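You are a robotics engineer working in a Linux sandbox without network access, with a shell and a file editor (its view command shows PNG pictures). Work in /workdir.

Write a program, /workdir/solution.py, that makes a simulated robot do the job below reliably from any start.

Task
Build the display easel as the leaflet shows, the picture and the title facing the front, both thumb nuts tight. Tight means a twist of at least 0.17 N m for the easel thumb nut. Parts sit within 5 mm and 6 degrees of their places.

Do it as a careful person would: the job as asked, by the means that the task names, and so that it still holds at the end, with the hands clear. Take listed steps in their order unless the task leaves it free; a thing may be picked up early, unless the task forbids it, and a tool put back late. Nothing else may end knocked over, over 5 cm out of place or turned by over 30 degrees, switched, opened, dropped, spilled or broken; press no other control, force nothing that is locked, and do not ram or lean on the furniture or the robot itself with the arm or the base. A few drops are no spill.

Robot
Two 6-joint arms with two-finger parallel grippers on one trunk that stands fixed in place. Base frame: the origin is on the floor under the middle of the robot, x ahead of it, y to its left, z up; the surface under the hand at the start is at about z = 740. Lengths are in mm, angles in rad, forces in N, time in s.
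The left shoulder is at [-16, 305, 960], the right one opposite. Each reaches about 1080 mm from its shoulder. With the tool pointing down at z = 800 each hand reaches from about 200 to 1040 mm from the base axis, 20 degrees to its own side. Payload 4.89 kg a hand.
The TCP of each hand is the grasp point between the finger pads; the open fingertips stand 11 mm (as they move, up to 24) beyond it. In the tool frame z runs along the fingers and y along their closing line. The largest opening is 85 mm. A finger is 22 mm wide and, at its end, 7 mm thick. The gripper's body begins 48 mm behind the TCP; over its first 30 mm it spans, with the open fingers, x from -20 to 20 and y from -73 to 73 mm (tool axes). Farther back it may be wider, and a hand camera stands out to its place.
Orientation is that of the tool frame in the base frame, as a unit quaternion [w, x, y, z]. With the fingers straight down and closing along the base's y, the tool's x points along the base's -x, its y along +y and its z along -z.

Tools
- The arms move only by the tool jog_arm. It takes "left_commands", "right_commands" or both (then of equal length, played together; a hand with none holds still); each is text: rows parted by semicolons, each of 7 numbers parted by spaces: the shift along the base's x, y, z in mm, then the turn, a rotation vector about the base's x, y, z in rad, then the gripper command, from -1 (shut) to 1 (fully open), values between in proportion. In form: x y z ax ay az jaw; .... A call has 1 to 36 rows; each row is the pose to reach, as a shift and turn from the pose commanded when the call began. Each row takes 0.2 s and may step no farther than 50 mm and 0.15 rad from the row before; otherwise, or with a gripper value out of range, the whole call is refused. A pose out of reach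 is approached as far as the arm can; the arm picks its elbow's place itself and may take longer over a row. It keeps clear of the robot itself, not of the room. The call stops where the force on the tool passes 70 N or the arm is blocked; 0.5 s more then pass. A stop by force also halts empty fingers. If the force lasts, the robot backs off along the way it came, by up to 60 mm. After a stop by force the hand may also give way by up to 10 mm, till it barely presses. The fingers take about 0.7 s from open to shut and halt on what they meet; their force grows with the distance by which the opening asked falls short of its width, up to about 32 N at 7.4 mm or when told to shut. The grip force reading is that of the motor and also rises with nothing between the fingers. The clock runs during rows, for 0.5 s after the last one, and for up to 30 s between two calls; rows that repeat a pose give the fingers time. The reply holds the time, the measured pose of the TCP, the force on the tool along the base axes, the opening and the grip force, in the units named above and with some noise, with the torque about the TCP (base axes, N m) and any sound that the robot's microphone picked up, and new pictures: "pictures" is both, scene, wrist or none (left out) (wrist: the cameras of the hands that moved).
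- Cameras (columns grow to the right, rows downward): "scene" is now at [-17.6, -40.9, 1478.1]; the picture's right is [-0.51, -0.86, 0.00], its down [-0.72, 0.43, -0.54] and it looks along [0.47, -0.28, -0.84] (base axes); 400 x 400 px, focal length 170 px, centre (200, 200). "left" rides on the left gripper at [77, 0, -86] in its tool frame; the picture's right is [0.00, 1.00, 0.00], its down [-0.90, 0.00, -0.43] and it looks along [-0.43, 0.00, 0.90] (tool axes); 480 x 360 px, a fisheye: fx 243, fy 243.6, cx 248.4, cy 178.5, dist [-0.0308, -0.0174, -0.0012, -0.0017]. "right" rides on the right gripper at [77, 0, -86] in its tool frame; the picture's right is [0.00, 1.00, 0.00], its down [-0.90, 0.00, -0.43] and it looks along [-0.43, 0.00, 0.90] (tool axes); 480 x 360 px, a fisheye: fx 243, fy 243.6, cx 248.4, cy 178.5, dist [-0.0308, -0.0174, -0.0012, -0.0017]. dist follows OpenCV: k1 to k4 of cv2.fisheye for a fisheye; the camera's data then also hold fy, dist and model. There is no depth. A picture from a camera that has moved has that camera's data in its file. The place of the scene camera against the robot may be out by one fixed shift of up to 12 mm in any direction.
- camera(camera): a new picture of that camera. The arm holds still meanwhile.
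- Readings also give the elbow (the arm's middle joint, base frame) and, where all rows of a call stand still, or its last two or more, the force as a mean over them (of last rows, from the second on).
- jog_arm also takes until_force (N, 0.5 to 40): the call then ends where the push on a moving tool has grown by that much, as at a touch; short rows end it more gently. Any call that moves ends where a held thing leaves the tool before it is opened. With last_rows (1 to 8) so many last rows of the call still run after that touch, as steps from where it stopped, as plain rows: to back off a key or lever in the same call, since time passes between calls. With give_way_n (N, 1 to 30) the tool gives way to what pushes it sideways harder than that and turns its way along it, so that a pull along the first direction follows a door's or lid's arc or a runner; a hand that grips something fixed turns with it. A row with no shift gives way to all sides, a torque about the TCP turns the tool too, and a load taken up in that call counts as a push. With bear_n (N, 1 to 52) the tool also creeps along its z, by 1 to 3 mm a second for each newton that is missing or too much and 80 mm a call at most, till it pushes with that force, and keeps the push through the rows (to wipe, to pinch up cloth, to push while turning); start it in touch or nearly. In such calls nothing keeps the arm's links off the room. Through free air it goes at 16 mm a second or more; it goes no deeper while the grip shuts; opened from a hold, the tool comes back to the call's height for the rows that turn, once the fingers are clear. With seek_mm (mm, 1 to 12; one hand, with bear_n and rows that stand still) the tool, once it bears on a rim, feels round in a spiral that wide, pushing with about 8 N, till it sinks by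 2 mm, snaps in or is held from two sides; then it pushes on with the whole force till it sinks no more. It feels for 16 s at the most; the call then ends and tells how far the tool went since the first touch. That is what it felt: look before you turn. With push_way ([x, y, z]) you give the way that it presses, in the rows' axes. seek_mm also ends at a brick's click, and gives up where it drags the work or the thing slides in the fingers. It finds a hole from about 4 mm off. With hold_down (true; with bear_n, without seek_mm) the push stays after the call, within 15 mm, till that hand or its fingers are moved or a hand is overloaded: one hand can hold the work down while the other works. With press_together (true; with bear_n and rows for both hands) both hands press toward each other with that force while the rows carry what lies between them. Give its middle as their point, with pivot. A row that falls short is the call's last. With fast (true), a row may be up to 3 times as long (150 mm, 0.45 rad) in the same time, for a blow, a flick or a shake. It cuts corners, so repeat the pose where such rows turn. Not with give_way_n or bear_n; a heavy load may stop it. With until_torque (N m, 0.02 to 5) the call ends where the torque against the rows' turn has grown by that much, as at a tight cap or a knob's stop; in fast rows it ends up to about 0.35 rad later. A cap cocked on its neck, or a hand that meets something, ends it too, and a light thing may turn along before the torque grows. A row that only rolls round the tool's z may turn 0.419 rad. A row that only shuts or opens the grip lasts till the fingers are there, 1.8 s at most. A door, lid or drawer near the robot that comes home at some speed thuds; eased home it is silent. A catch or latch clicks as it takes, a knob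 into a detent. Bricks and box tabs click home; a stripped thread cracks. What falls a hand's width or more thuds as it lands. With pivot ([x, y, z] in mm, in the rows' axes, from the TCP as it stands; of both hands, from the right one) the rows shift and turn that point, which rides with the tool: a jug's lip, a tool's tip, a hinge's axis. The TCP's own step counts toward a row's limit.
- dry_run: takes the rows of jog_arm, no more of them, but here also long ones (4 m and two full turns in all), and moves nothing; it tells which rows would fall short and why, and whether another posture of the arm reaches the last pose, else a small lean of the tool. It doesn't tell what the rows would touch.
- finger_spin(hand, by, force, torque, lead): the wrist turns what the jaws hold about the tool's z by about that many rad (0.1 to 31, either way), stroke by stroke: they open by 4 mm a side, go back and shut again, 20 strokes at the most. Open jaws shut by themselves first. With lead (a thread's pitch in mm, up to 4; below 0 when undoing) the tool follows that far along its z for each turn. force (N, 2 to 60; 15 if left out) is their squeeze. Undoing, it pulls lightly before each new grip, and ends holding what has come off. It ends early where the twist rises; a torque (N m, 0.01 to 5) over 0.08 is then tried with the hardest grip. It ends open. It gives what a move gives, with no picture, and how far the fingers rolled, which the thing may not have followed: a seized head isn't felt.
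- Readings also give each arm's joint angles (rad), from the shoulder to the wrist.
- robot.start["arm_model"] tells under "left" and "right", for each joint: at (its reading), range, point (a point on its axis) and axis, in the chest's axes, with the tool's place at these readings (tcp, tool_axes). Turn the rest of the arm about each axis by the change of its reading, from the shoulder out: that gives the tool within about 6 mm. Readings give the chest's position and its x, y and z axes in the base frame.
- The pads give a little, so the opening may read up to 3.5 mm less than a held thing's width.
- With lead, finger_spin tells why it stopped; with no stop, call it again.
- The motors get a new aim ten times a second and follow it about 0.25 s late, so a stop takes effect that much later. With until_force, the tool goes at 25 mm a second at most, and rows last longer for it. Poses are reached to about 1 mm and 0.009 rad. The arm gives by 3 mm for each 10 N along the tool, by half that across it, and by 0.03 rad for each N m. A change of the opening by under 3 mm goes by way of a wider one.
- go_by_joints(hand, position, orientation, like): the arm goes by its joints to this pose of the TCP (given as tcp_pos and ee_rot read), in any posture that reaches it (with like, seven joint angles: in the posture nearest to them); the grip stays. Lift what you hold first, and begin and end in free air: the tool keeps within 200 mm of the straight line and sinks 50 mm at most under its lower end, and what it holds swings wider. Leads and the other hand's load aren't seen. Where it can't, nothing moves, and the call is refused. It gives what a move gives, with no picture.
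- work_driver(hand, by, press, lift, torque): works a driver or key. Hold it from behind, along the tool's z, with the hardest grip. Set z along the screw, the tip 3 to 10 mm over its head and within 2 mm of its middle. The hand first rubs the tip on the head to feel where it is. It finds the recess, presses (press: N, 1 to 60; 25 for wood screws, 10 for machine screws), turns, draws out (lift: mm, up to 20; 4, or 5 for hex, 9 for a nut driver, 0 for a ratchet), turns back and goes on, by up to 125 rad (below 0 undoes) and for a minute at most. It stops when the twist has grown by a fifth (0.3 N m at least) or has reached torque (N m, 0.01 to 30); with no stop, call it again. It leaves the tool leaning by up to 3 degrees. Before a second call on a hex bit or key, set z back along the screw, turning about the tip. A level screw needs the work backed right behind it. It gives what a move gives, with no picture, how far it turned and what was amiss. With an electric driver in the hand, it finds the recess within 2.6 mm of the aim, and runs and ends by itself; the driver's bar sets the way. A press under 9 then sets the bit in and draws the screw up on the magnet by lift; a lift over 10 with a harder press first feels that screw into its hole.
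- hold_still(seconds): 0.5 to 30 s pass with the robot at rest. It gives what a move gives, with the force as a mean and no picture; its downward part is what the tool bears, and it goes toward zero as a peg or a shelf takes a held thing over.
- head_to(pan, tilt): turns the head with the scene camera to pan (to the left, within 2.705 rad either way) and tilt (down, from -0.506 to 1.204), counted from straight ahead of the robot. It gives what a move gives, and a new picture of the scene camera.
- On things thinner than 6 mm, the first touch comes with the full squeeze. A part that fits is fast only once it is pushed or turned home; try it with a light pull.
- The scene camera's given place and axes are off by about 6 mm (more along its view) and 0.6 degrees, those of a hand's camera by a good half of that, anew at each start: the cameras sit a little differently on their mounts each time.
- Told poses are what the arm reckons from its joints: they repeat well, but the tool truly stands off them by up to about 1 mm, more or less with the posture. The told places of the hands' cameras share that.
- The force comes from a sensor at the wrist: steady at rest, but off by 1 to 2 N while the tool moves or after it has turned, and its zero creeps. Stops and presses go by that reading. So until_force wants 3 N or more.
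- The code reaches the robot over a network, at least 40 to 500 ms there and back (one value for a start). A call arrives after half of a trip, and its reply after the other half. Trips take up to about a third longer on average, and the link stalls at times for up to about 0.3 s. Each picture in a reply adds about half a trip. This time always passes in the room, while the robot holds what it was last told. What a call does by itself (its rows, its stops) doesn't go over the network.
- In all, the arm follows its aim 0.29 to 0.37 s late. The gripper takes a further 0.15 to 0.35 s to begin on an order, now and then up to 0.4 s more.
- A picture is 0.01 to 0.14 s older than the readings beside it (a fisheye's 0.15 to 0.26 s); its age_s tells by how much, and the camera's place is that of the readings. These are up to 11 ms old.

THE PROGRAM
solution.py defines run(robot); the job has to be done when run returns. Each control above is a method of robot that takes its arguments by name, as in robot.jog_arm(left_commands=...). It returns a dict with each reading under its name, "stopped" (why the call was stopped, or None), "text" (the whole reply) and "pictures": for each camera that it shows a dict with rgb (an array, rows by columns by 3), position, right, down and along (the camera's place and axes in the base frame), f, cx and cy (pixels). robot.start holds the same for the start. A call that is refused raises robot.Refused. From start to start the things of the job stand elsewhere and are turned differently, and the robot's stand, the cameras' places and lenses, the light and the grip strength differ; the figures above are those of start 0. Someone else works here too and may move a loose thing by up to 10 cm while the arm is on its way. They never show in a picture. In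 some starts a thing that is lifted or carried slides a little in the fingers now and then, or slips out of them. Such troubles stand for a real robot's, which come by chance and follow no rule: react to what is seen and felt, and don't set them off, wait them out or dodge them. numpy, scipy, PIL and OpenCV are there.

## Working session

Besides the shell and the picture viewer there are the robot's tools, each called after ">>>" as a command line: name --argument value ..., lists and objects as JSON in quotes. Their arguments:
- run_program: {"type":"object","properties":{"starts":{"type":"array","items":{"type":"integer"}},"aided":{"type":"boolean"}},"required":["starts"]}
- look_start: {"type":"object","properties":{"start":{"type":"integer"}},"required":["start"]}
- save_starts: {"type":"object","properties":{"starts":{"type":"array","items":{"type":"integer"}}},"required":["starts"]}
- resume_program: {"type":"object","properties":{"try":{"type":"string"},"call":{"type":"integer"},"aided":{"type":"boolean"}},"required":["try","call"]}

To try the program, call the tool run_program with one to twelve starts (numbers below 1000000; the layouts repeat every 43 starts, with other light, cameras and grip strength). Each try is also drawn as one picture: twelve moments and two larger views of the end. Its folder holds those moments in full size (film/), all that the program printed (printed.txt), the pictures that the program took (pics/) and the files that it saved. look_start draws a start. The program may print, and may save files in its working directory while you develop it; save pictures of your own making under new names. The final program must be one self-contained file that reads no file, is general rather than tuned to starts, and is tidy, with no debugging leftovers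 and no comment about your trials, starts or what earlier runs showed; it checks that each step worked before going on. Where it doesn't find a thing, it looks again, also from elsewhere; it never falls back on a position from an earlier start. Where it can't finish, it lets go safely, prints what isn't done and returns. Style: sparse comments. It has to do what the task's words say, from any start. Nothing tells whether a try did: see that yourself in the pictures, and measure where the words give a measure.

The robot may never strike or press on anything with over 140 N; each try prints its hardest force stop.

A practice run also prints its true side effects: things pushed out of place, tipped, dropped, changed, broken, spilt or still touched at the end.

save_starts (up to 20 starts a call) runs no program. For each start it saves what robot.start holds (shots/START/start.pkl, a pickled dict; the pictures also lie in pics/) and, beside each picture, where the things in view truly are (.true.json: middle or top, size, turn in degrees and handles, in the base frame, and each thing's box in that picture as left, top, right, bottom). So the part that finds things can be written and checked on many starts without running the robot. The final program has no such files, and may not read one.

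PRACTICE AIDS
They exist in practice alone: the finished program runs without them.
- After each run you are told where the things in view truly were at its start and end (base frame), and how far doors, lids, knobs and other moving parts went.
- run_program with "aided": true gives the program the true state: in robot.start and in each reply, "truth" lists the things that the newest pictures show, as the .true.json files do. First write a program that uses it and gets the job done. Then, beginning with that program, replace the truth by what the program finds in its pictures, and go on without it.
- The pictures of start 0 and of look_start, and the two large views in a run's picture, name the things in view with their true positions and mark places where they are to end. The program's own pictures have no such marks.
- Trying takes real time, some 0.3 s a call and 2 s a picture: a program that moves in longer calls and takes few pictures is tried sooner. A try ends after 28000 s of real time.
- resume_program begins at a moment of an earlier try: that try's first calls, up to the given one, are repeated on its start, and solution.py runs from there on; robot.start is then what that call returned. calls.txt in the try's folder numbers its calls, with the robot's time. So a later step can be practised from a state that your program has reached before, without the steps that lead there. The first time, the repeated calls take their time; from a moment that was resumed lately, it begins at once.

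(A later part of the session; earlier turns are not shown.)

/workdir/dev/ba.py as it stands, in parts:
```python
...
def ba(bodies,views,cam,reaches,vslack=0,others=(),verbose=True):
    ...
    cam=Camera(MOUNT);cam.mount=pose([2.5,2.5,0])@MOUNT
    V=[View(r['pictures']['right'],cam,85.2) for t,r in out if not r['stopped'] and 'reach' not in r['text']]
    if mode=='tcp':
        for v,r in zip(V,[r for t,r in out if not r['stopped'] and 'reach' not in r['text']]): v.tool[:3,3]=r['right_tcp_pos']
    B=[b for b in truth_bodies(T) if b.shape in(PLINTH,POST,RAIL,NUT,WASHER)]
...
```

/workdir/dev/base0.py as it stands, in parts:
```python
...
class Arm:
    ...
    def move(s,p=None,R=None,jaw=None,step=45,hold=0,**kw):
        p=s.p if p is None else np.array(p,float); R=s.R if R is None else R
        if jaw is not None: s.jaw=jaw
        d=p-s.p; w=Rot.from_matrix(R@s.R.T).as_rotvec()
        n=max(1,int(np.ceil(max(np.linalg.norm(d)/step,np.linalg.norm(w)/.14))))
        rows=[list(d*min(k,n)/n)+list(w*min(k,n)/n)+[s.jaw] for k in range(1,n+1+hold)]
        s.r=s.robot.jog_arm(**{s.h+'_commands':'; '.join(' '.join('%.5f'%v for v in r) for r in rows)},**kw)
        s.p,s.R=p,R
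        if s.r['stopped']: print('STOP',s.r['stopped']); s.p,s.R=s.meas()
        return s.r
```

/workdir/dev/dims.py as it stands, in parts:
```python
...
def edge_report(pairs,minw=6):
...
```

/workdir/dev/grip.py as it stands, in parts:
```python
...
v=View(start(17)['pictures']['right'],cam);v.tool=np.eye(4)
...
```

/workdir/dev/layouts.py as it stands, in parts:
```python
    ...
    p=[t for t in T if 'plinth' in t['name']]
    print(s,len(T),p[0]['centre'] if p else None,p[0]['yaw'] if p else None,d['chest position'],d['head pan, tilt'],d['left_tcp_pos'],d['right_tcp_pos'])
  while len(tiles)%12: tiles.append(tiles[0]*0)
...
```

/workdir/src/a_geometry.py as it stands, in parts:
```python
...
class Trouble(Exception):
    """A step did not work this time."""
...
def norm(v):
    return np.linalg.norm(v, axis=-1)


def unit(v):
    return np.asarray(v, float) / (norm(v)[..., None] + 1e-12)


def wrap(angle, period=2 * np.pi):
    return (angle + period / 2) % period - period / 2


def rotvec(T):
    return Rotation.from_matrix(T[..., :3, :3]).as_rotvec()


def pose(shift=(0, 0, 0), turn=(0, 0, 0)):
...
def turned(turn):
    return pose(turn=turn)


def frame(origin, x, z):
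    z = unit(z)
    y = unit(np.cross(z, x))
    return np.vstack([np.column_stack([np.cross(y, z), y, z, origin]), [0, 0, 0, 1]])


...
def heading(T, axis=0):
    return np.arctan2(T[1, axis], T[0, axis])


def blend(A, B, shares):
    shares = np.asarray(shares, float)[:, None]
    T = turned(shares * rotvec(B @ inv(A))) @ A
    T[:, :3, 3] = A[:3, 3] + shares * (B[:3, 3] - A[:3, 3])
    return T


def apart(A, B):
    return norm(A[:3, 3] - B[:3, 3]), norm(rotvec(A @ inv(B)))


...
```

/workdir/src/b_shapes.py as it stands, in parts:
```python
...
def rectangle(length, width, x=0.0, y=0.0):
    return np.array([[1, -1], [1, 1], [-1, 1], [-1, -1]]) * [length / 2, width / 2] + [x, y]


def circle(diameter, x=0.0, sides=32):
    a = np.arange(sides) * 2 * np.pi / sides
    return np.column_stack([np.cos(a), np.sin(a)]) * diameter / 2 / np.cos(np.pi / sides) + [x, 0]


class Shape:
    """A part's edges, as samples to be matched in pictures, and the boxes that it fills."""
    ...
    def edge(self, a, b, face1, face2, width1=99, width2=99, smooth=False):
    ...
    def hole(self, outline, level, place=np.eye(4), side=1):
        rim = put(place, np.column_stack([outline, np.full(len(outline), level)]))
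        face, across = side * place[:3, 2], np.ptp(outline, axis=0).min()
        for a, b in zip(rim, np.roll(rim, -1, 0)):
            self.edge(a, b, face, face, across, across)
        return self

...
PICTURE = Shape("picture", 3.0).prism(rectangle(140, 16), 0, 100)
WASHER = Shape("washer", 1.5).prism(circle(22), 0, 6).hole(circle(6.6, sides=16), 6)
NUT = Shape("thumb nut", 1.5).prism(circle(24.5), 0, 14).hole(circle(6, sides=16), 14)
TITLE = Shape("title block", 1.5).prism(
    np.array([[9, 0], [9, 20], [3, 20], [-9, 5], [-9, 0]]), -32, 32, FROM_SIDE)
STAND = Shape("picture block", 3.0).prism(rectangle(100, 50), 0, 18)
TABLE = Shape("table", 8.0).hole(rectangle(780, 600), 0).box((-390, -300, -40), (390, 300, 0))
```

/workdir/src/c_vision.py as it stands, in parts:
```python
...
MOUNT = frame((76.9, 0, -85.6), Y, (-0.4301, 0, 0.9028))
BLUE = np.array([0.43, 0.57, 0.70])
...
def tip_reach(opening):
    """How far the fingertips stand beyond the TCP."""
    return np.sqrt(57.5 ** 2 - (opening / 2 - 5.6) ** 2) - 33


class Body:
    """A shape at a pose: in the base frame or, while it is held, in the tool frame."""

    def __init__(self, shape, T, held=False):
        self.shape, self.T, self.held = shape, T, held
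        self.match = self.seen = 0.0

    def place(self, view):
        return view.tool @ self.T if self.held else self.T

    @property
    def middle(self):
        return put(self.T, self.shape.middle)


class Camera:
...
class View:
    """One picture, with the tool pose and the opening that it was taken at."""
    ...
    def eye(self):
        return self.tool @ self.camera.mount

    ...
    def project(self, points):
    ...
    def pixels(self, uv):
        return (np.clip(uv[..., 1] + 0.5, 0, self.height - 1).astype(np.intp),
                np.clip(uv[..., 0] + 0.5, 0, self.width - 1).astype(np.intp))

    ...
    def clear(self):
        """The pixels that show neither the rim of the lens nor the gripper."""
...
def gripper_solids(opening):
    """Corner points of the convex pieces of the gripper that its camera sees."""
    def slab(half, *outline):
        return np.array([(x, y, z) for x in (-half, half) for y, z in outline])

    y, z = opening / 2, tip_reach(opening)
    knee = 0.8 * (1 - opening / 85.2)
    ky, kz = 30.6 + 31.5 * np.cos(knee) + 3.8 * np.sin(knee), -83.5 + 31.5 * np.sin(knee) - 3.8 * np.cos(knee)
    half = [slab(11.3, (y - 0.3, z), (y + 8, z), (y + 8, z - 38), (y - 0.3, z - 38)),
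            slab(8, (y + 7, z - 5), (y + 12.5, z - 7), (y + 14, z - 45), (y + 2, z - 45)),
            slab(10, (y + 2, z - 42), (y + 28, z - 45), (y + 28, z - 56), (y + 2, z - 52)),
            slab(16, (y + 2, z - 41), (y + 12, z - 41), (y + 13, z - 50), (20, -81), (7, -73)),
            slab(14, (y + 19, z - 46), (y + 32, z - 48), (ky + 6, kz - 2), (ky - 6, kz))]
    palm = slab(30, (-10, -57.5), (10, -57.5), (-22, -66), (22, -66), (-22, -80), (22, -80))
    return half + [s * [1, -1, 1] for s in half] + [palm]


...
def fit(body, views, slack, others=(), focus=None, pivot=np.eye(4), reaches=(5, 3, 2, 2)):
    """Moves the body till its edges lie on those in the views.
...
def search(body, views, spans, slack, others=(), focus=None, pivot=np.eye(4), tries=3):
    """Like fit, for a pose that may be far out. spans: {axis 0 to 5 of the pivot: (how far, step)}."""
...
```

```bash
cd /workdir
cat > src/d_motion.py <<'E'

# ---------------------------------------------------------------- moving

UPPER_ARM, FOREARM, WRIST_SIDE, WRIST_OUT, HAND = 425.0, 392.0, 134.0, 100.0, 242.0
WIDE = 85.2


def balls(low, high, radius, margin):
    """Spheres that fill a box, as rows of middle, radius and the gap that each must keep."""
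    axes = [np.linspace(a + radius, b - radius, 2 + int((b - a - 2 * radius) / (1.9 * radius)))
            if b - a > 2.2 * radius else [(a + b) / 2] for a, b in zip(low, high)]
    return np.array([(*p, radius + margin) for p in itertools.product(*axes)])


def finger_balls(opening):
    y, z = opening / 2, tip_reach(opening)
    one = np.vstack([balls((-11, y, z - 38), (11, y + 7.5, z), 3.75, 0.5),
                     balls((-7, y + 2, z - 42), (7, y + 13.5, z - 6), 5.75, 0.5),
                     [(x, y + d, z - h, 0.5) for x in (-11, 11) for d in (0, 7.5) for h in (0, 5, 10, 16)]])
    return np.vstack([one, one * [1, -1, 1, 1]])


def hand_balls(opening):
    y, z = opening / 2, tip_reach(opening)
    knee = gripper_knee(opening)
    links = [((y + 25, z - 51), knee, 7), ((y + 7, z - 46), (13, -77), 11), (knee, (28, -84), 7)]
    one = np.array([(x, *p, 10) for a, b, half in links for p in np.linspace(a, b, 4) for x in (-half, half)])
    rim = [(30 * np.cos(a), 30 * np.sin(a), -108, 11) for a in np.arange(12) * np.pi / 6]
    trunk = [(0, 0, -h, 44) for h in range(135, 270, 32)]
    camera = [(82, -6, -99, 20), (82, 6, -99, 20), (62, 0, -109, 9), (48, 0, -115, 9)]
    return np.vstack([one, one * [1, -1, 1, 1], rim, trunk, camera,
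                      balls((-20, -36, -100), (20, 36, -50), 12, 2), balls((-54, -16, -123), (-28, 16, -81), 7, 1)])


def body_balls(body):
    out = np.vstack([balls(low, high, max(4, (high - low).min() / 2), 0.5) for low, high in body.shape.boxes])
    return np.column_stack([put(body.T, out[:, :3]), out[:, 3]])


def gap_to(bodies, middles, radii):
    """The least gap between spheres and bodies; gaps over 40 count as 40."""
    least = 40.0
    radii = np.broadcast_to(radii, middles.shape[:-1]).ravel()
    middles = middles.reshape(-1, 3)
    for body in bodies:
        near = middles[:, 2] - radii < put(body.T, body.shape.corners)[:, 2].max() + least
        if near.any():
            local = (middles[near] - body.T[:3, 3]) @ body.T[:3, :3]
            for low, high in body.shape.boxes:
                out = np.maximum(low - local, local - high)
                least = min(least, (norm(np.maximum(out, 0)) + np.minimum(out.max(1), 0) - radii[near]).min())
    return least


class Arm:
    """One arm. Its angles here: azimuth, shoulder, elbow, wrist pitch, wrist swing and tool roll."""

    def __init__(self, cell, name):
        self.cell, self.name, self.side = cell, name, 1 if name == "left" else -1
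        start = cell.reading
        self.base = np.add(start["chest position"], start["arm_model"][name]["point"][0])
        self.camera = Camera(MOUNT)
        self.aim, self.jaw, self.load = self.tool, 1.0, None

    @property
    def tool(self):
        w, x, y, z = self.cell.reading[self.name + "_ee_rot"]
        return pose(self.cell.reading[self.name + "_tcp_pos"], Rotation.from_quat([x, y, z, w]).as_rotvec())

    @property
    def opening(self):
        return self.cell.reading[self.name + "_grip_width"]

    @property
    def force(self):
        reading = self.cell.reading
        return np.array(reading.get(self.name + "_mean force", reading[self.name + "_ft_force"]))

    @property
    def other(self):
        return next(a for a in self.cell.arms if a is not self)

    def joints(self, q):
        """Elbow, wrist, the normal of the arm's plane, the wrist's axis and the tool poses at the angles q."""
        azimuth, shoulder, elbow, pitch, swing, roll = q.T[..., None]
        out = np.cos(azimuth) * X + np.sin(azimuth) * Y
        inward = self.side * np.cross(out, Z)
        upper, fore, axis, down = (np.sin(a) * out + np.cos(a) * Z
                                   for a in (shoulder, shoulder + elbow, pitch + np.pi / 2, pitch + np.pi))
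        knee = self.base + UPPER_ARM * upper
        wrist = knee + FOREARM * fore
        z = np.sin(swing) * down + np.cos(swing) * inward
        x = -np.cos(roll) * axis - np.sin(roll) * np.cross(z, axis)
        T = np.tile(np.eye(4), (len(q), 1, 1))
        T[:, :3] = np.stack([x, np.cross(z, x), z, wrist + WRIST_SIDE * inward + WRIST_OUT * axis + HAND * z], -1)
        return knee, wrist, inward, axis, T

    def solve(self, poses):
        """The angles for these tool poses, or None if one is out of reach."""
        T = np.reshape(poses, (-1, 4, 4))
        x, z = T[:, :3, 0], T[:, :3, 2]
        w = T[:, :3, 3] - HAND * z - self.base
        azimuth = np.arctan2(w[:, 1], w[:, 0]) + self.side * np.arcsin(np.minimum(WRIST_SIDE / norm(w[:, :2]), 1))
        out = np.cos(azimuth)[:, None] * X + np.sin(azimuth)[:, None] * Y
        inward = self.side * np.cross(out, Z)
        axis = self.side * unit(np.cross(inward, z))
        w = w - WRIST_OUT * axis
        far, up = (w * out).sum(1), w[:, 2]
        elbow = np.arccos(np.clip((far ** 2 + up ** 2 - UPPER_ARM ** 2 - FOREARM ** 2) / (2 * UPPER_ARM * FOREARM), -1, 1))
        shoulder = np.arctan2(far, up) - np.arctan2(FOREARM * np.sin(elbow), UPPER_ARM + FOREARM * np.cos(elbow))
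        q = np.column_stack([azimuth, shoulder, elbow, np.arctan2(-axis[:, 2], (axis * out).sum(1)),
                             np.arccos(np.clip((z * inward).sum(1), -1, 1)),
                             np.arctan2(-(x * np.cross(z, axis)).sum(1), -(x * axis).sum(1))])
        within = (q > [-2.6, -1.3, 0.25, -1.9, 0.3, -3.02]) & (q < [2.6, 1.9, 2.73, 1.9, 2.84, 3.02])
        return q if within.all() and far.min() > 130 else None

    def link_balls(self, q):
        knee, wrist, inward, axis, _ = self.joints(q)
        base = self.base + 0 * knee
        bones = [(base - 140 * Z, base + 15 * Z, 64, 3), (base + 60 * inward, base + 158 * inward, 62, 3),
                 (base + 138 * inward, knee + 138 * inward, 53, 9), (knee + 27 * inward, knee + 147 * inward, 58, 3),
                 (knee + 7 * inward, wrist + 7 * inward, 41, 10), (wrist - 13 * inward, wrist + 127 * inward, 41, 4),
                 (wrist + WRIST_SIDE * inward - 12 * axis, wrist + WRIST_SIDE * inward + 110 * axis, 41, 4)]
        middles = np.concatenate([np.linspace(a, b, n, axis=1) for a, b, _, n in bones], 1)
        return middles, np.concatenate([[r] * n for _, _, r, n in bones])

    def whole(self, T):
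        """Coarse spheres round the links and the hand."""
        middles, radii = self.link_balls(self.solve(T))
        hand = put(np.reshape(T, (-1, 4, 4)), [(0, 0, -200), (0, 0, -140), (0, 0, -70), (0, 0, -15), (82, 0, -99)])
        return np.concatenate([middles, hand], 1), np.r_[radii, 48, 55, 75, 60, 28]

    def gap_to_arm(self, poses, other_at):
        (mine, r1), (theirs, r2) = self.whole(poses), self.other.whole(other_at)
        return (norm(mine[:, :, None] - theirs[0]) - r1[:, None] - r2).min() - 25

    def clearance(self, poses, opening, ignore=(), load=None, near=()):
        """The least room to spare over these tool poses. The fingers may touch the bodies in near."""
        T = np.reshape(poses, (-1, 4, 4))
        q = self.solve(T)
        if q is None or (len(q) > 1 and abs(np.diff(q, axis=0)).max() > 2):
            return -999.0
        things = [b for b in self.cell.obstacles if b not in ignore]
        middles, radii = self.link_balls(q)
        least = gap_to(things, middles[:, 6:], radii[6:] + 12)
        pieces = [(hand_balls(opening), things), (finger_balls(opening), [b for b in things if b not in near])]
        for piece, bodies in pieces + ([(body_balls(load), pieces[1][1])] if load else []):
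            if least > -5:
                least = min(least, gap_to(bodies, put(T, piece[:, :3]), piece[:, 3]))
        if least > -5:
            mine, radii = self.whole(T)
            own = norm(mine[:, -9:, None] - mine[:, None, :15]) - radii[-9:, None] - radii[:15]
            least = min(least, own.min() - 5, self.gap_to_arm(T, self.other.rest))
        return least

    @property
    def rest(self):
        return self.joints(np.array([[0.5 if self.side > 0 else -0.1, -0.45, 1.65, 0, np.pi / 2, 0]]))[-1][0]

    def sweep(self, A, B):
        """Tool poses from A to B with all joints turning evenly."""
        q = self.solve([A, B])
        if q is None:
            return None
        count = 2 + int(max(abs(q[1] - q[0]).max() / 0.08, apart(A, B)[0] / 15))
        return self.joints(np.linspace(q[0], q[1], count))[-1]

    def route(self, A, B, opening, load=None, ignore=()):
        """A free way from A to B, as a list of tool poses, or None."""
        def room(poses):
            return -999 if poses is None else self.clearance(poses, opening, ignore, load)

        def lines(*corners):
            return np.concatenate([blend(P, Q, np.linspace(0, 1, 2 + int(apart(P, Q)[0] / 15)))
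                                   for P, Q in zip(corners, corners[1:])])

        here, there = min(room(A), 10) - 1, min(room(B), 10) - 1
        if there < -1.5:
            return None
        need = min(here, there)
        front = -self.cell.table.T[:3, 1]
        shifts = [up * Z + out * front for up in (0, 30, 70, 120, 180, 250, 330) for out in (0, 70, 150)]
        ends = [[(norm(s), pose(s) @ T) for s in shifts] for T in (A, B)]
        ways = sorted(itertools.product(range(len(shifts)), repeat=2),
                      key=lambda w: ends[0][w[0]][0] + ends[1][w[1]][0]
                      + norm(ends[0][w[0]][1][:3, 3] - ends[1][w[1]][1][:3, 3]))
        known = {}
        for way in ways:
            for end, (T, least) in enumerate(((A, here), (B, there))):
                if (end, way[end]) not in known:
                    P = ends[end][way[end]][1]
                    known[end, way[end]] = room(P) if room(lines(T, P)) >= least else -999
            P, Q = ends[0][way[0]][1], ends[1][way[1]][1]
            wanted = need if apart(A, B)[0] < 90 and not any(way) else 8
            if min(known[0, way[0]], known[1, way[1]]) >= wanted:
                across = self.sweep(P, Q)
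                if room(across[::4]) >= wanted and room(across) >= wanted:
                    return np.concatenate([lines(A, P), across, lines(Q, B)])
        return None

    def jog(self, poses, **options):
        """One call through these commanded poses."""
        T = np.reshape(poses, (-1, 4, 4))
        rows = np.column_stack([T[:, :3, 3] - self.aim[:3, 3], rotvec(T @ inv(self.aim)), np.full(len(T), self.jaw)])
        text = "; ".join(" ".join(f"{v:.4f}" for v in row) for row in rows)
        reply = self.cell.call("jog_arm", **{self.name + "_commands": text}, **options)
        short = "out of reach" in reply["text"]
        self.aim = self.tool if reply["stopped"] or short or "bear_n" in options else T[-1]
        if short or (reply["stopped"] and not {"until_force", "until_torque", "bear_n"} & set(options)):
            raise Trouble(reply["stopped"] or "a pose was out of reach")
        return reply

    def follow(self, poses, pace, **options):
        """Goes along the poses at about pace mm a row, easing in and out."""
        T = np.concatenate([[self.aim], np.reshape(poses, (-1, 4, 4))])
        effort = np.maximum(norm(np.diff(T[:, :3, 3], axis=0)) / pace,
                            norm(rotvec(T[1:] @ inv(T[:-1]))) / min(0.135, pace / 250)) + 1e-6
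        marks = np.r_[0, np.cumsum(effort)]
        steps = np.r_[0.3, 0.7, np.ones(max(0, int(marks[-1]) - 1)), 0.7, 0.3] if marks[-1] > 0.5 else np.ones(1)
        at = np.interp(np.cumsum(steps) / steps.sum() * marks[-1], marks, np.arange(len(T)))
        index = np.minimum(at.astype(int), len(T) - 2)
        rows = [blend(T[i], T[i + 1], [a - i])[0] for i, a in zip(index, at)]
        rows += [T[-1]] * (3 if "pictures" in options else 1)
        pieces = np.array_split(rows, 1 + (len(rows) - 1) // 22)
        for piece in pieces[:-1]:
            self.jog(piece)
        return self.jog(pieces[-1], **options)

    def go(self, target, opening=None, **options):
        """Goes to the pose by a free way; with an opening, the empty fingers take it on the way."""
        way = self.route(self.tool, target, max(self.opening, opening or 0), self.load)
        if way is None:
            raise Trouble(f"no free way for the {self.name} arm")
        if self.gap_to_arm(way, self.other.tool) < 40 and apart(self.other.tool, self.other.rest)[0] > 20:
            self.other.park()
        if opening is not None:
            self.jaw = min(1.0, opening / 42.5 - 1)
        return self.follow(way[1:], 32 if self.load else 46, **options)

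    def park(self):
        way = self.route(self.tool, self.rest, self.opening, self.load)
        if way is None:
            raise Trouble(f"the {self.name} arm cannot get out of the way")
        self.follow(way[1:], 46)

    def view(self):
        """The newest picture of this hand."""
        view = View(self.cell.reading["pictures"][self.name], self.camera, self.opening)
        view.tool[:3, 3] = self.tool[:3, 3]
        return view

    def look_from(self, target, opening=None):
        self.go(target, opening, pictures="wrist")
        return self.view()

E
python3 - <<'E'
p='/workdir/src/c_vision.py';s=open(p).read()
s=s.replace('''    knee = 0.8 * (1 - opening / 85.2)
    ky, kz = 30.6 + 31.5 * np.cos(knee) + 3.8 * np.sin(knee), -83.5 + 31.5 * np.sin(knee) - 3.8 * np.cos(knee)
''','''    ky, kz = gripper_knee(opening)
''')
s=s.replace('''class Body:''','''def gripper_knee(opening):
    """Where the outer linkage of a finger bends, as the tool's y and z."""
    angle = 0.68 - 0.8 * opening / 85.2
    return 30.6 + 31.7 * np.cos(angle), -83.5 + 31.7 * np.sin(angle)


class Body:''')
open(p,'w').write(s)
p='/workdir/src/b_shapes.py';s=open(p).read()
s=s.replace("[-9, 5], [-9, 0]","[-9, 6], [-9, 0]").replace("circle(6.6, sides=16)","circle(6.4, sides=16)")
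s+='''LEAFLET = Shape("leaflet", 6.0).hole(rectangle(420, 297, 0, 148.5), 0, turned(62 * DEG * X))

# The outline of the open gripper in its own camera; one half, in the tool frame.
GRIPPER = Shape("gripper", 1.0)
for _edge in np.array([[10.27, -48.66, 8.90, 9.72, -42.95, 9.39], [6.82, -42.6, 10.85, -3.92, -42.6, 10.79],
                       [-10.53, -42.6, 3.92, -10.57, -42.6, -24.79], [7.02, -56.06, -3.08, 7.21, -56.0, -22.08],
                       [12.93, -32.97, -44.68, 13.56, -22.85, -56.57], [17.1, -39.89, -55.16, 16.71, -31.4, -65.22],
                       [11.42, -74.4, -42.67, 10.9, -73.0, -57.85], [25.18, -10.36, -56.36, 24.01, -5.92, -55.76],
                       [28.25, -4.23, -58.33, 25.32, -0.36, -57.95], [7.26, -66.89, -33.38, 7.21, -61.4, -31.32]]):
    for _side in (1, -1):
        GRIPPER.edge(_edge[:3] * [1, _side, 1], _edge[3:] * [1, _side, 1], X, -X)

'''
s=s.replace("(390, 300, 0))\n\n","(390, 300, 0))\n")
open(p,'w').write(s)
E
cat > src/e_find.py <<'E'

# ---------------------------------------------------------------- finding things

TABLE_HEIGHT = 740.0


def calibrate(camera, views):
    """Finds how the camera sits on the hand from where it sees the open gripper."""
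    plain = [View(v.data, Camera(MOUNT)) for v in views]
    gripper = Body(GRIPPER, MOUNT @ inv(camera.mount), held=True)
    slack = [6, 6, 6, 0.006, 0.006, 0.006]
    if camera.mount is MOUNT:
        search(gripper, plain[:1], {0: (7, 1), 1: (7, 1), 2: (13.5, 1.5)}, slack, pivot=MOUNT)
    fit(gripper, plain, slack, pivot=MOUNT, reaches=(3, 2, 2))
    camera.mount = inv(gripper.T) @ MOUNT


def from_above(view, plane, half, step):
    """The view as a map of a plane, with where the map is valid. Rows run along y and columns along x."""
    x, y = np.meshgrid(*[np.arange(-h, h + step / 2, step) for h in half])
    points = put(plane, np.stack([x, y, 0 * x], -1))
    uv = view.project(points).astype(np.float32)
    colours = cv2.remap(cv2.GaussianBlur(view.colours, (0, 0), 0.6), uv[..., 0], uv[..., 1], cv2.INTER_LINEAR)
    return colours, view.clear[view.pixels(uv)], points


def coolness(colours):
    return np.log((colours[..., 2] + 6) / (colours[..., 0] + 6))


def find_table(views):
    """The table top: x runs to the wall at its right, y away from the robot. Also balances the cameras' colours."""
    plane, step = pose((600, 0, TABLE_HEIGHT)), 10
    votes = 0
    for view in views:
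        colours, valid, points = from_above(view, plane, (1100, 1200), step)
        cool = coolness(colours)
        votes = votes + valid * np.where(cool > np.percentile(cool[valid], 95) - 0.2, 1.0, -0.3)
    best = -np.inf, None
    x, y = np.meshgrid(*[np.arange(-56, 57) * step] * 2)
    for yaw in np.arange(-180, 0, 3) * DEG:
        out = np.maximum(abs(x * np.cos(yaw) + y * np.sin(yaw)) - TABLE.high[0],
                         abs(y * np.cos(yaw) - x * np.sin(yaw)) - TABLE.high[1])
        score = cv2.filter2D(votes, -1, np.select([out < -50, out < 0, out < 50], [0.5, 1.0, -1.0]))
        if score.max() > best[0]:
            best = score.max(), pose(points[np.unravel_index(score.argmax(), score.shape)], yaw * Z)
    table = Body(TABLE, best[1])
    for view in views:
        colours, valid, _ = from_above(view, table.T, TABLE.high[:2] - 20, 6)
        cool = coolness(colours[valid])
        if len(cool) > 200:
            view.camera.gain = BLUE / unit(np.median(colours[valid][cool > np.percentile(cool, 90) - 0.2], 0))
    near = [v for v in views if v.opening is not None]
    return search(table, near, {0: (32, 4), 1: (32, 4), 5: (4 * DEG, DEG)}, [10, 10, 0, 0, 0, 0.05])


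def find_leaflet(table, views):
    """The sheet that leans at the back of the table; its origin is the middle of its lower edge."""
    leaflet = Body(LEAFLET, table.T @ pose((0, 105, 0)))
    return search(leaflet, views, {0: (120, 6), 1: (60, 5), 5: (12 * DEG, 1.5 * DEG)}, [10, 10, 0, 0, 0, 0.05], tries=6)

E
cat > dev/t_table.py <<'E'
from lib import *
from layouts import things
from dims import edge_report
import time
P=[];PL=[];R={}
for s in range(46):
    d=start(s);c=d['pictures'];t0=time.time()
    V=[View(c['scene'],Camera(np.eye(4)))]
    for h in('left','right'):
        cam=Camera(MOUNT);v=View(c[h],cam,WIDE);calibrate(cam,[v]);V.append(v)
    t=find_table(V);P.append((t,V[1:],()));l=find_leaflet(t,V[1:]);PL.append((l,V[1:],()))
    loc=lambda n:[np.r_[put(inv(t.T),x['centre'])[:2],wrap(x['yaw']*DEG-heading(t.T))/DEG].round().astype(int) for x in things(s) if n in x['name']]
    L=inv(t.T)@l.T;R[s]=(t.T,l.T)
    print(s,t.T[:2,3].round(),'%.1f m%.2f'%(heading(t.T)/DEG,t.match),'leaf',L[:2,3].round(),'%.0f m%.2f'%(heading(L)/DEG,l.match),*loc('leaflet'),'pl',*loc('plinth'),'rail',*loc('rail'))
print(time.time()-t0)
edge_report(P);edge_report(PL);pickle.dump(R,open('/workdir/tmp/tables.pkl','wb'))
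E
cd dev; python3 t_table.py
```

```text
0 [ 499. -324.] -90.0 m0.44 leaf [-35.  93.] 3 m0.68 [-39 186   3] pl [  0 -18  -2] rail [329 -79  83]
1 [690.  16.] -45.1 m0.66 leaf [-21.  98.] 2 m0.56 [-26 193   3] pl [-23 -36   5] rail [316 -50  87]
2 [ 650. -264.] -90.0 m0.61 leaf [125. 102.] -2 m0.87 pl [86  4 10] rail [405  85  91]
3 [ 652. -424.] -90.0 m0.65 leaf [ -7. 100.] 1 m0.76 pl [   4   -5 -168] rail [326 -91  98]
4 [ 551. -374.] -89.7 m0.59 leaf [-48.  81.] -0 m0.71 [-48 176   0] pl [-30 -25 167] rail [ 278   87 -101]
5 [676. 102.] -44.6 m0.61 leaf [ 11. 100.] 2 m0.72 [ -4 187   3] pl [-19 -46   5] rail [310 -32  83]
6 [ 549. -342.] -90.0 m0.45 leaf [-15. 102.] -1 m0.80 [-13 200  -1] pl [20 -5  0] rail [ 351 -131  -95]
7 [691. 159.] -45.0 m0.70 leaf [46. 96.] 6 m0.58 [ 41 182   3] pl [  8 -12   3] rail [335 -66  93]
8 [676. 174.] -44.9 m0.62 leaf [ 1. 91.] -2 m0.80 [  3 186  -2] pl [27 -8  8] rail [350 -57  96]
9 [677. 172.] -44.8 m0.67 leaf [72. 91.] 4 m0.60 [ 57 182   3] pl [ 32 -15   2] rail [337  16  88]
10 [677. 102.] -45.0 m0.71 leaf [ 55. 103.] -2 m0.70 [ 53 191   0] pl [ 31 -23   6] rail [348  21  92]
11 [ 599. -325.] -89.8 m0.60 leaf [-12. 104.] 1 m0.61 [-20 192   1] pl [-15 -19  13] rail [309  23  81]
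12 [ 549. -363.] -89.9 m0.62 leaf [-35. 105.] -1 m0.89 [-33 198  -1] pl [10  3  9] rail [ 346 -125   98]
13 [ 652. -425.] -89.9 m0.63 leaf [-31.  87.] 2 m0.58 pl [  15   -9 -178] rail [ 328 -118   92]
14 [ 650. -376.] -89.9 m0.63 leaf [-10. 105.] -0 m0.76 pl [ -6 -18  -5] rail [ 224 -205  174]
15 [725. 123.] -45.0 m0.56 leaf [-73. 105.] 1 m0.90 [-76 198   1] pl [-11 -21 -21] rail [ 290 -100   97]
16 [ 493. -275.] -90.7 m0.43 leaf [-43.  92.] -1 m0.59 [-42 186  -1] pl [ 18 -54   1] rail [322  -5  88]
17 [ 597. -326.] -89.7 m0.51 leaf [-22. 111.] -2 m0.74 [-19 202  -1] pl [-35 -32   6] rail [333 -24  93]
18 [674.  27.] -45.1 m0.54 leaf [ 2. 99.] 3 m0.80 [ -4 195   3] pl [28 -8 10] rail [326 -72  79]
19 [712. 138.] -45.3 m0.67 leaf [ 19. 105.] 1 m0.85 [ 21 196   1] pl [ -4 -57 175] rail [362 -85 -90]
20 [ 601. -327.] -89.9 m0.46 leaf [38. 99.] -0 m0.61 [ 38 199   0] pl [ -6 -17 -15] rail [310   3  81]
21 [ 648. -304.] -90.1 m0.43 leaf [ 19. 114.] 4 m0.68 pl [ 17 -15 160] rail [ 324 -103   91]
22 [ 651. -277.] -90.0 m0.67 leaf [47. 99.] 3 m0.62 [ 35 185   4] pl [ -13  -31 -180] rail [ 320 -159   87]
23 [684.  91.] -45.3 m0.55 leaf [  5. 110.] 1 m0.60 [  4 201  -1] pl [ -4 -41  -3] rail [306 -78  92]
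24 [ 651. -423.] -89.8 m0.68 leaf [-79.  97.] 2 m0.69 pl [-23 -32  15] rail [317 -80  83]
25 [ 702. -324.] -89.8 m0.65 leaf [-58.  93.] -1 m0.88 pl [-1 -5  6] rail [ 324 -133   91]
26 [ 650. -421.] -90.1 m0.70 leaf [-91.  84.] 0 m0.73 pl [-13  -3   7] rail [326   1  80]
27 [674. 174.] -45.0 m0.68 leaf [-10.  94.] -3 m0.77 [ -4 191  -3] pl [10 -6 -8] rail [322  -8 100]
28 [ 599. -327.] -90.0 m0.60 leaf [  8. 100.] -4 m0.68 [ 11 190  -3] pl [-22 -58   0] rail [319 -35  82]
29 [ 651. -424.] -89.8 m0.51 leaf [-49.  85.] -3 m0.65 pl [-23 -31  14] rail [324 -88  93]
30 [ 601. -325.] -90.0 m0.65 leaf [-31.  92.] 2 m0.69 [-32 187   2] pl [-21 -28  -1] rail [307   8  84]
31 [678. 173.] -44.8 m0.63 leaf [ 65. 110.] 1 m0.72 [ 53 195   0] pl [  8 -37   0] rail [336  17  92]
32 [ 650. -275.] -90.1 m0.66 leaf [-29. 100.] -1 m1.00 [-26 196  -2] pl [ -23   -6 -180] rail [319 -46  97]
33 [689. 165.] -45.7 m0.46 leaf [ 4. 98.] 1 m0.78 [  1 189   0] pl [ -8 -37 -17] rail [ 334 -110   88]
34 [ 597. -304.] -89.8 m0.66 leaf [ 10. 103.] 3 m0.83 [  8 198   2] pl [23 -5 -4] rail [339 -86  85]
35 [ 697. -315.] -90.0 m0.63 leaf [-24.  89.] -1 m0.84 pl [18  3 -1] rail [328  57  83]
36 [675. 171.] -44.2 m0.57 leaf [ 65. 113.] 1 m0.61 [-45 201   0] pl [  8  10 -11] rail [342 -96  83]
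37 [717.  62.] -45.2 m0.68 leaf [-22.  92.] 2 m0.87 [-26 183   1] pl [-13 -25  -2] rail [ 198 -271    8]
38 [ 551. -317.] -89.9 m0.60 leaf [ -8. 102.] -0 m0.73 [ -1 193   0] pl [-30 -45   3] rail [ 342 -112   77]
39 [ 550. -364.] -90.2 m0.53 leaf [-71. 100.] 2 m0.68 [-71 197   1] pl [ 10 -31   2] rail [347 -30  89]
40 [687.  18.] -45.1 m0.64 leaf [102. 108.] 2 m0.59 [ -9 195   0] pl [  6 -46   2] rail [325 -87  96]
41 [674. 174.] -45.1 m0.69 leaf [ 13. 107.] 0 m0.89 [ 11 201   0] pl [ 24 -42   5] rail [340  10  87]
42 [ 653. -326.] -90.0 m0.69 leaf [ -3. 109.] 1 m0.73 pl [ -9 -19 -17] rail [329 -61  84]
43 [ 501. -327.] -90.1 m0.57 leaf [-37.  94.] 2 m0.62 [-42 184   3] pl [ -3 -20  -2] rail [326 -80  83]
44 [686.  20.] -45.1 m0.53 leaf [-18.  99.] 3 m0.93 [-21 193   3] pl [-17 -36   5] rail [322 -50  87]
45 [ 652. -352.] -90.2 m0.57 leaf [ 36. 104.] -2 m0.78 pl [-1  2 10] rail [317  84  91]
0.8808627128601074
table
   [390.  -0.   0.] t 1 d [ 0.66  0.   -1.79] w1941
   [  0. 300.   0.] t 0 d [ 0.    0.05 -0.55] w1585
   [-390.    0.    0.] t 1 d [0.19 0.   0.67] w2484
   [  -0. -300.    0.] t 0 d [-0.    0.14 -1.08] w4397
leaflet
   [210.    69.72 131.12] t 2 d [ 0.25 -0.45  0.24] w1184
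   [  0.   139.43 262.24] t 0 d [0.   0.14 0.49] w71
   [-210.     69.72  131.12] t 2 d [-0.16 -0.39  0.21] w1128
   [-0.  0.  0.] t 0 d [ 0.   -0.29  0.79] w3335
```

```bash
cd /workdir && ls -la . src dev runs tmp | head -150
```

```text
.:
total 44
drwxr-xr-x  9 agent agent 4096 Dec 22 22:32 .
drwxr-xr-x 22 root  root  4096 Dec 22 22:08 ..
drwxr-xr-x  2 agent agent 4096 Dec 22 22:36 dev
drwxr-xr-x  2 agent agent 4096 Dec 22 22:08 pics
drwxr-xr-x  7 agent agent 4096 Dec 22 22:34 runs
drwxr-xr-x 48 agent agent 4096 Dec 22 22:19 shots
-rw-r--r--  1 agent agent 2025 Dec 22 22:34 solution.py
drwxr-xr-x  2 agent agent 4096 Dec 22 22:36 src
drwxr-xr-x  3 agent agent 4096 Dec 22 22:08 start0
drwxr-xr-x  2 agent agent 4096 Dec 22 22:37 tmp

dev:
total 48
drwxr-xr-x 2 agent agent 4096 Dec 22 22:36 .
drwxr-xr-x 9 agent agent 4096 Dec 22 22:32 ..
-rw-r--r-- 1 agent agent 2756 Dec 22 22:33 ba.py
-rw-r--r-- 1 agent agent 1527 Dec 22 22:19 base0.py
-rw-r--r-- 1 agent agent  842 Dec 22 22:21 cam.py
-rw-r--r-- 1 agent agent 3004 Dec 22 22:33 dims.py
-rw-r--r-- 1 agent agent 2895 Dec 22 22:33 grip.py
-rw-r--r-- 1 agent agent 2178 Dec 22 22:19 layouts.py
-rw-r--r-- 1 agent agent 1589 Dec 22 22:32 lib.py
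-rw-r--r-- 1 agent agent  845 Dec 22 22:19 mont.py
-rw-r--r-- 1 agent agent  887 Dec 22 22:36 t_table.py
-rw-r--r-- 1 agent agent  414 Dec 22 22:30 table.py

runs:
total 28
drwxr-xr-x 7 agent agent 4096 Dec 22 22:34 .
drwxr-xr-x 9 agent agent 4096 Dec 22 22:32 ..
drwxr-xr-x 3 agent agent 4096 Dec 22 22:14 002_start1
drwxr-xr-x 4 agent agent 4096 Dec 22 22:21 005_start0
drwxr-xr-x 4 agent agent 4096 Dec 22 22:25 006_start17
drwxr-xr-x 4 agent agent 4096 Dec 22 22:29 007_start17
drwxr-xr-x 4 agent agent 4096 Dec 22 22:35 008_start17

src:
total 56
drwxr-xr-x 2 agent agent  4096 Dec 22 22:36 .
drwxr-xr-x 9 agent agent  4096 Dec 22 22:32 ..
-rw-r--r-- 1 agent agent  1894 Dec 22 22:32 a_geometry.py
-rw-r--r-- 1 agent agent  5704 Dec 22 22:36 b_shapes.py
-rw-r--r-- 1 agent agent 12465 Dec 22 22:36 c_vision.py
-rw-r--r-- 1 agent agent 13301 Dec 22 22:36 d_motion.py
-rw-r--r-- 1 agent agent  2946 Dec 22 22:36 e_find.py

tmp:
total 4816
drwxr-xr-x 2 agent agent    4096 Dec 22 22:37 .
drwxr-xr-x 9 agent agent    4096 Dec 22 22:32 ..
-rw-r--r-- 1 agent agent 2457619 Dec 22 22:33 a.png
-rw-r--r-- 1 agent agent 2078604 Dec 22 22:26 b.png
-rw-r--r-- 1 agent agent    7008 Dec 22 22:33 ba17.pkl
-rw-r--r-- 1 agent agent     635 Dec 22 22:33 gripE.pkl
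-rw-r--r-- 1 agent agent   90252 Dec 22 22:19 lay0.png
-rw-r--r-- 1 agent agent   88186 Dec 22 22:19 lay1.png
-rw-r--r-- 1 agent agent   86947 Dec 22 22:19 lay2.png
-rw-r--r-- 1 agent agent   77689 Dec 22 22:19 lay3.png
-rw-r--r-- 1 agent agent   15026 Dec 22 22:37 tables.pkl
```

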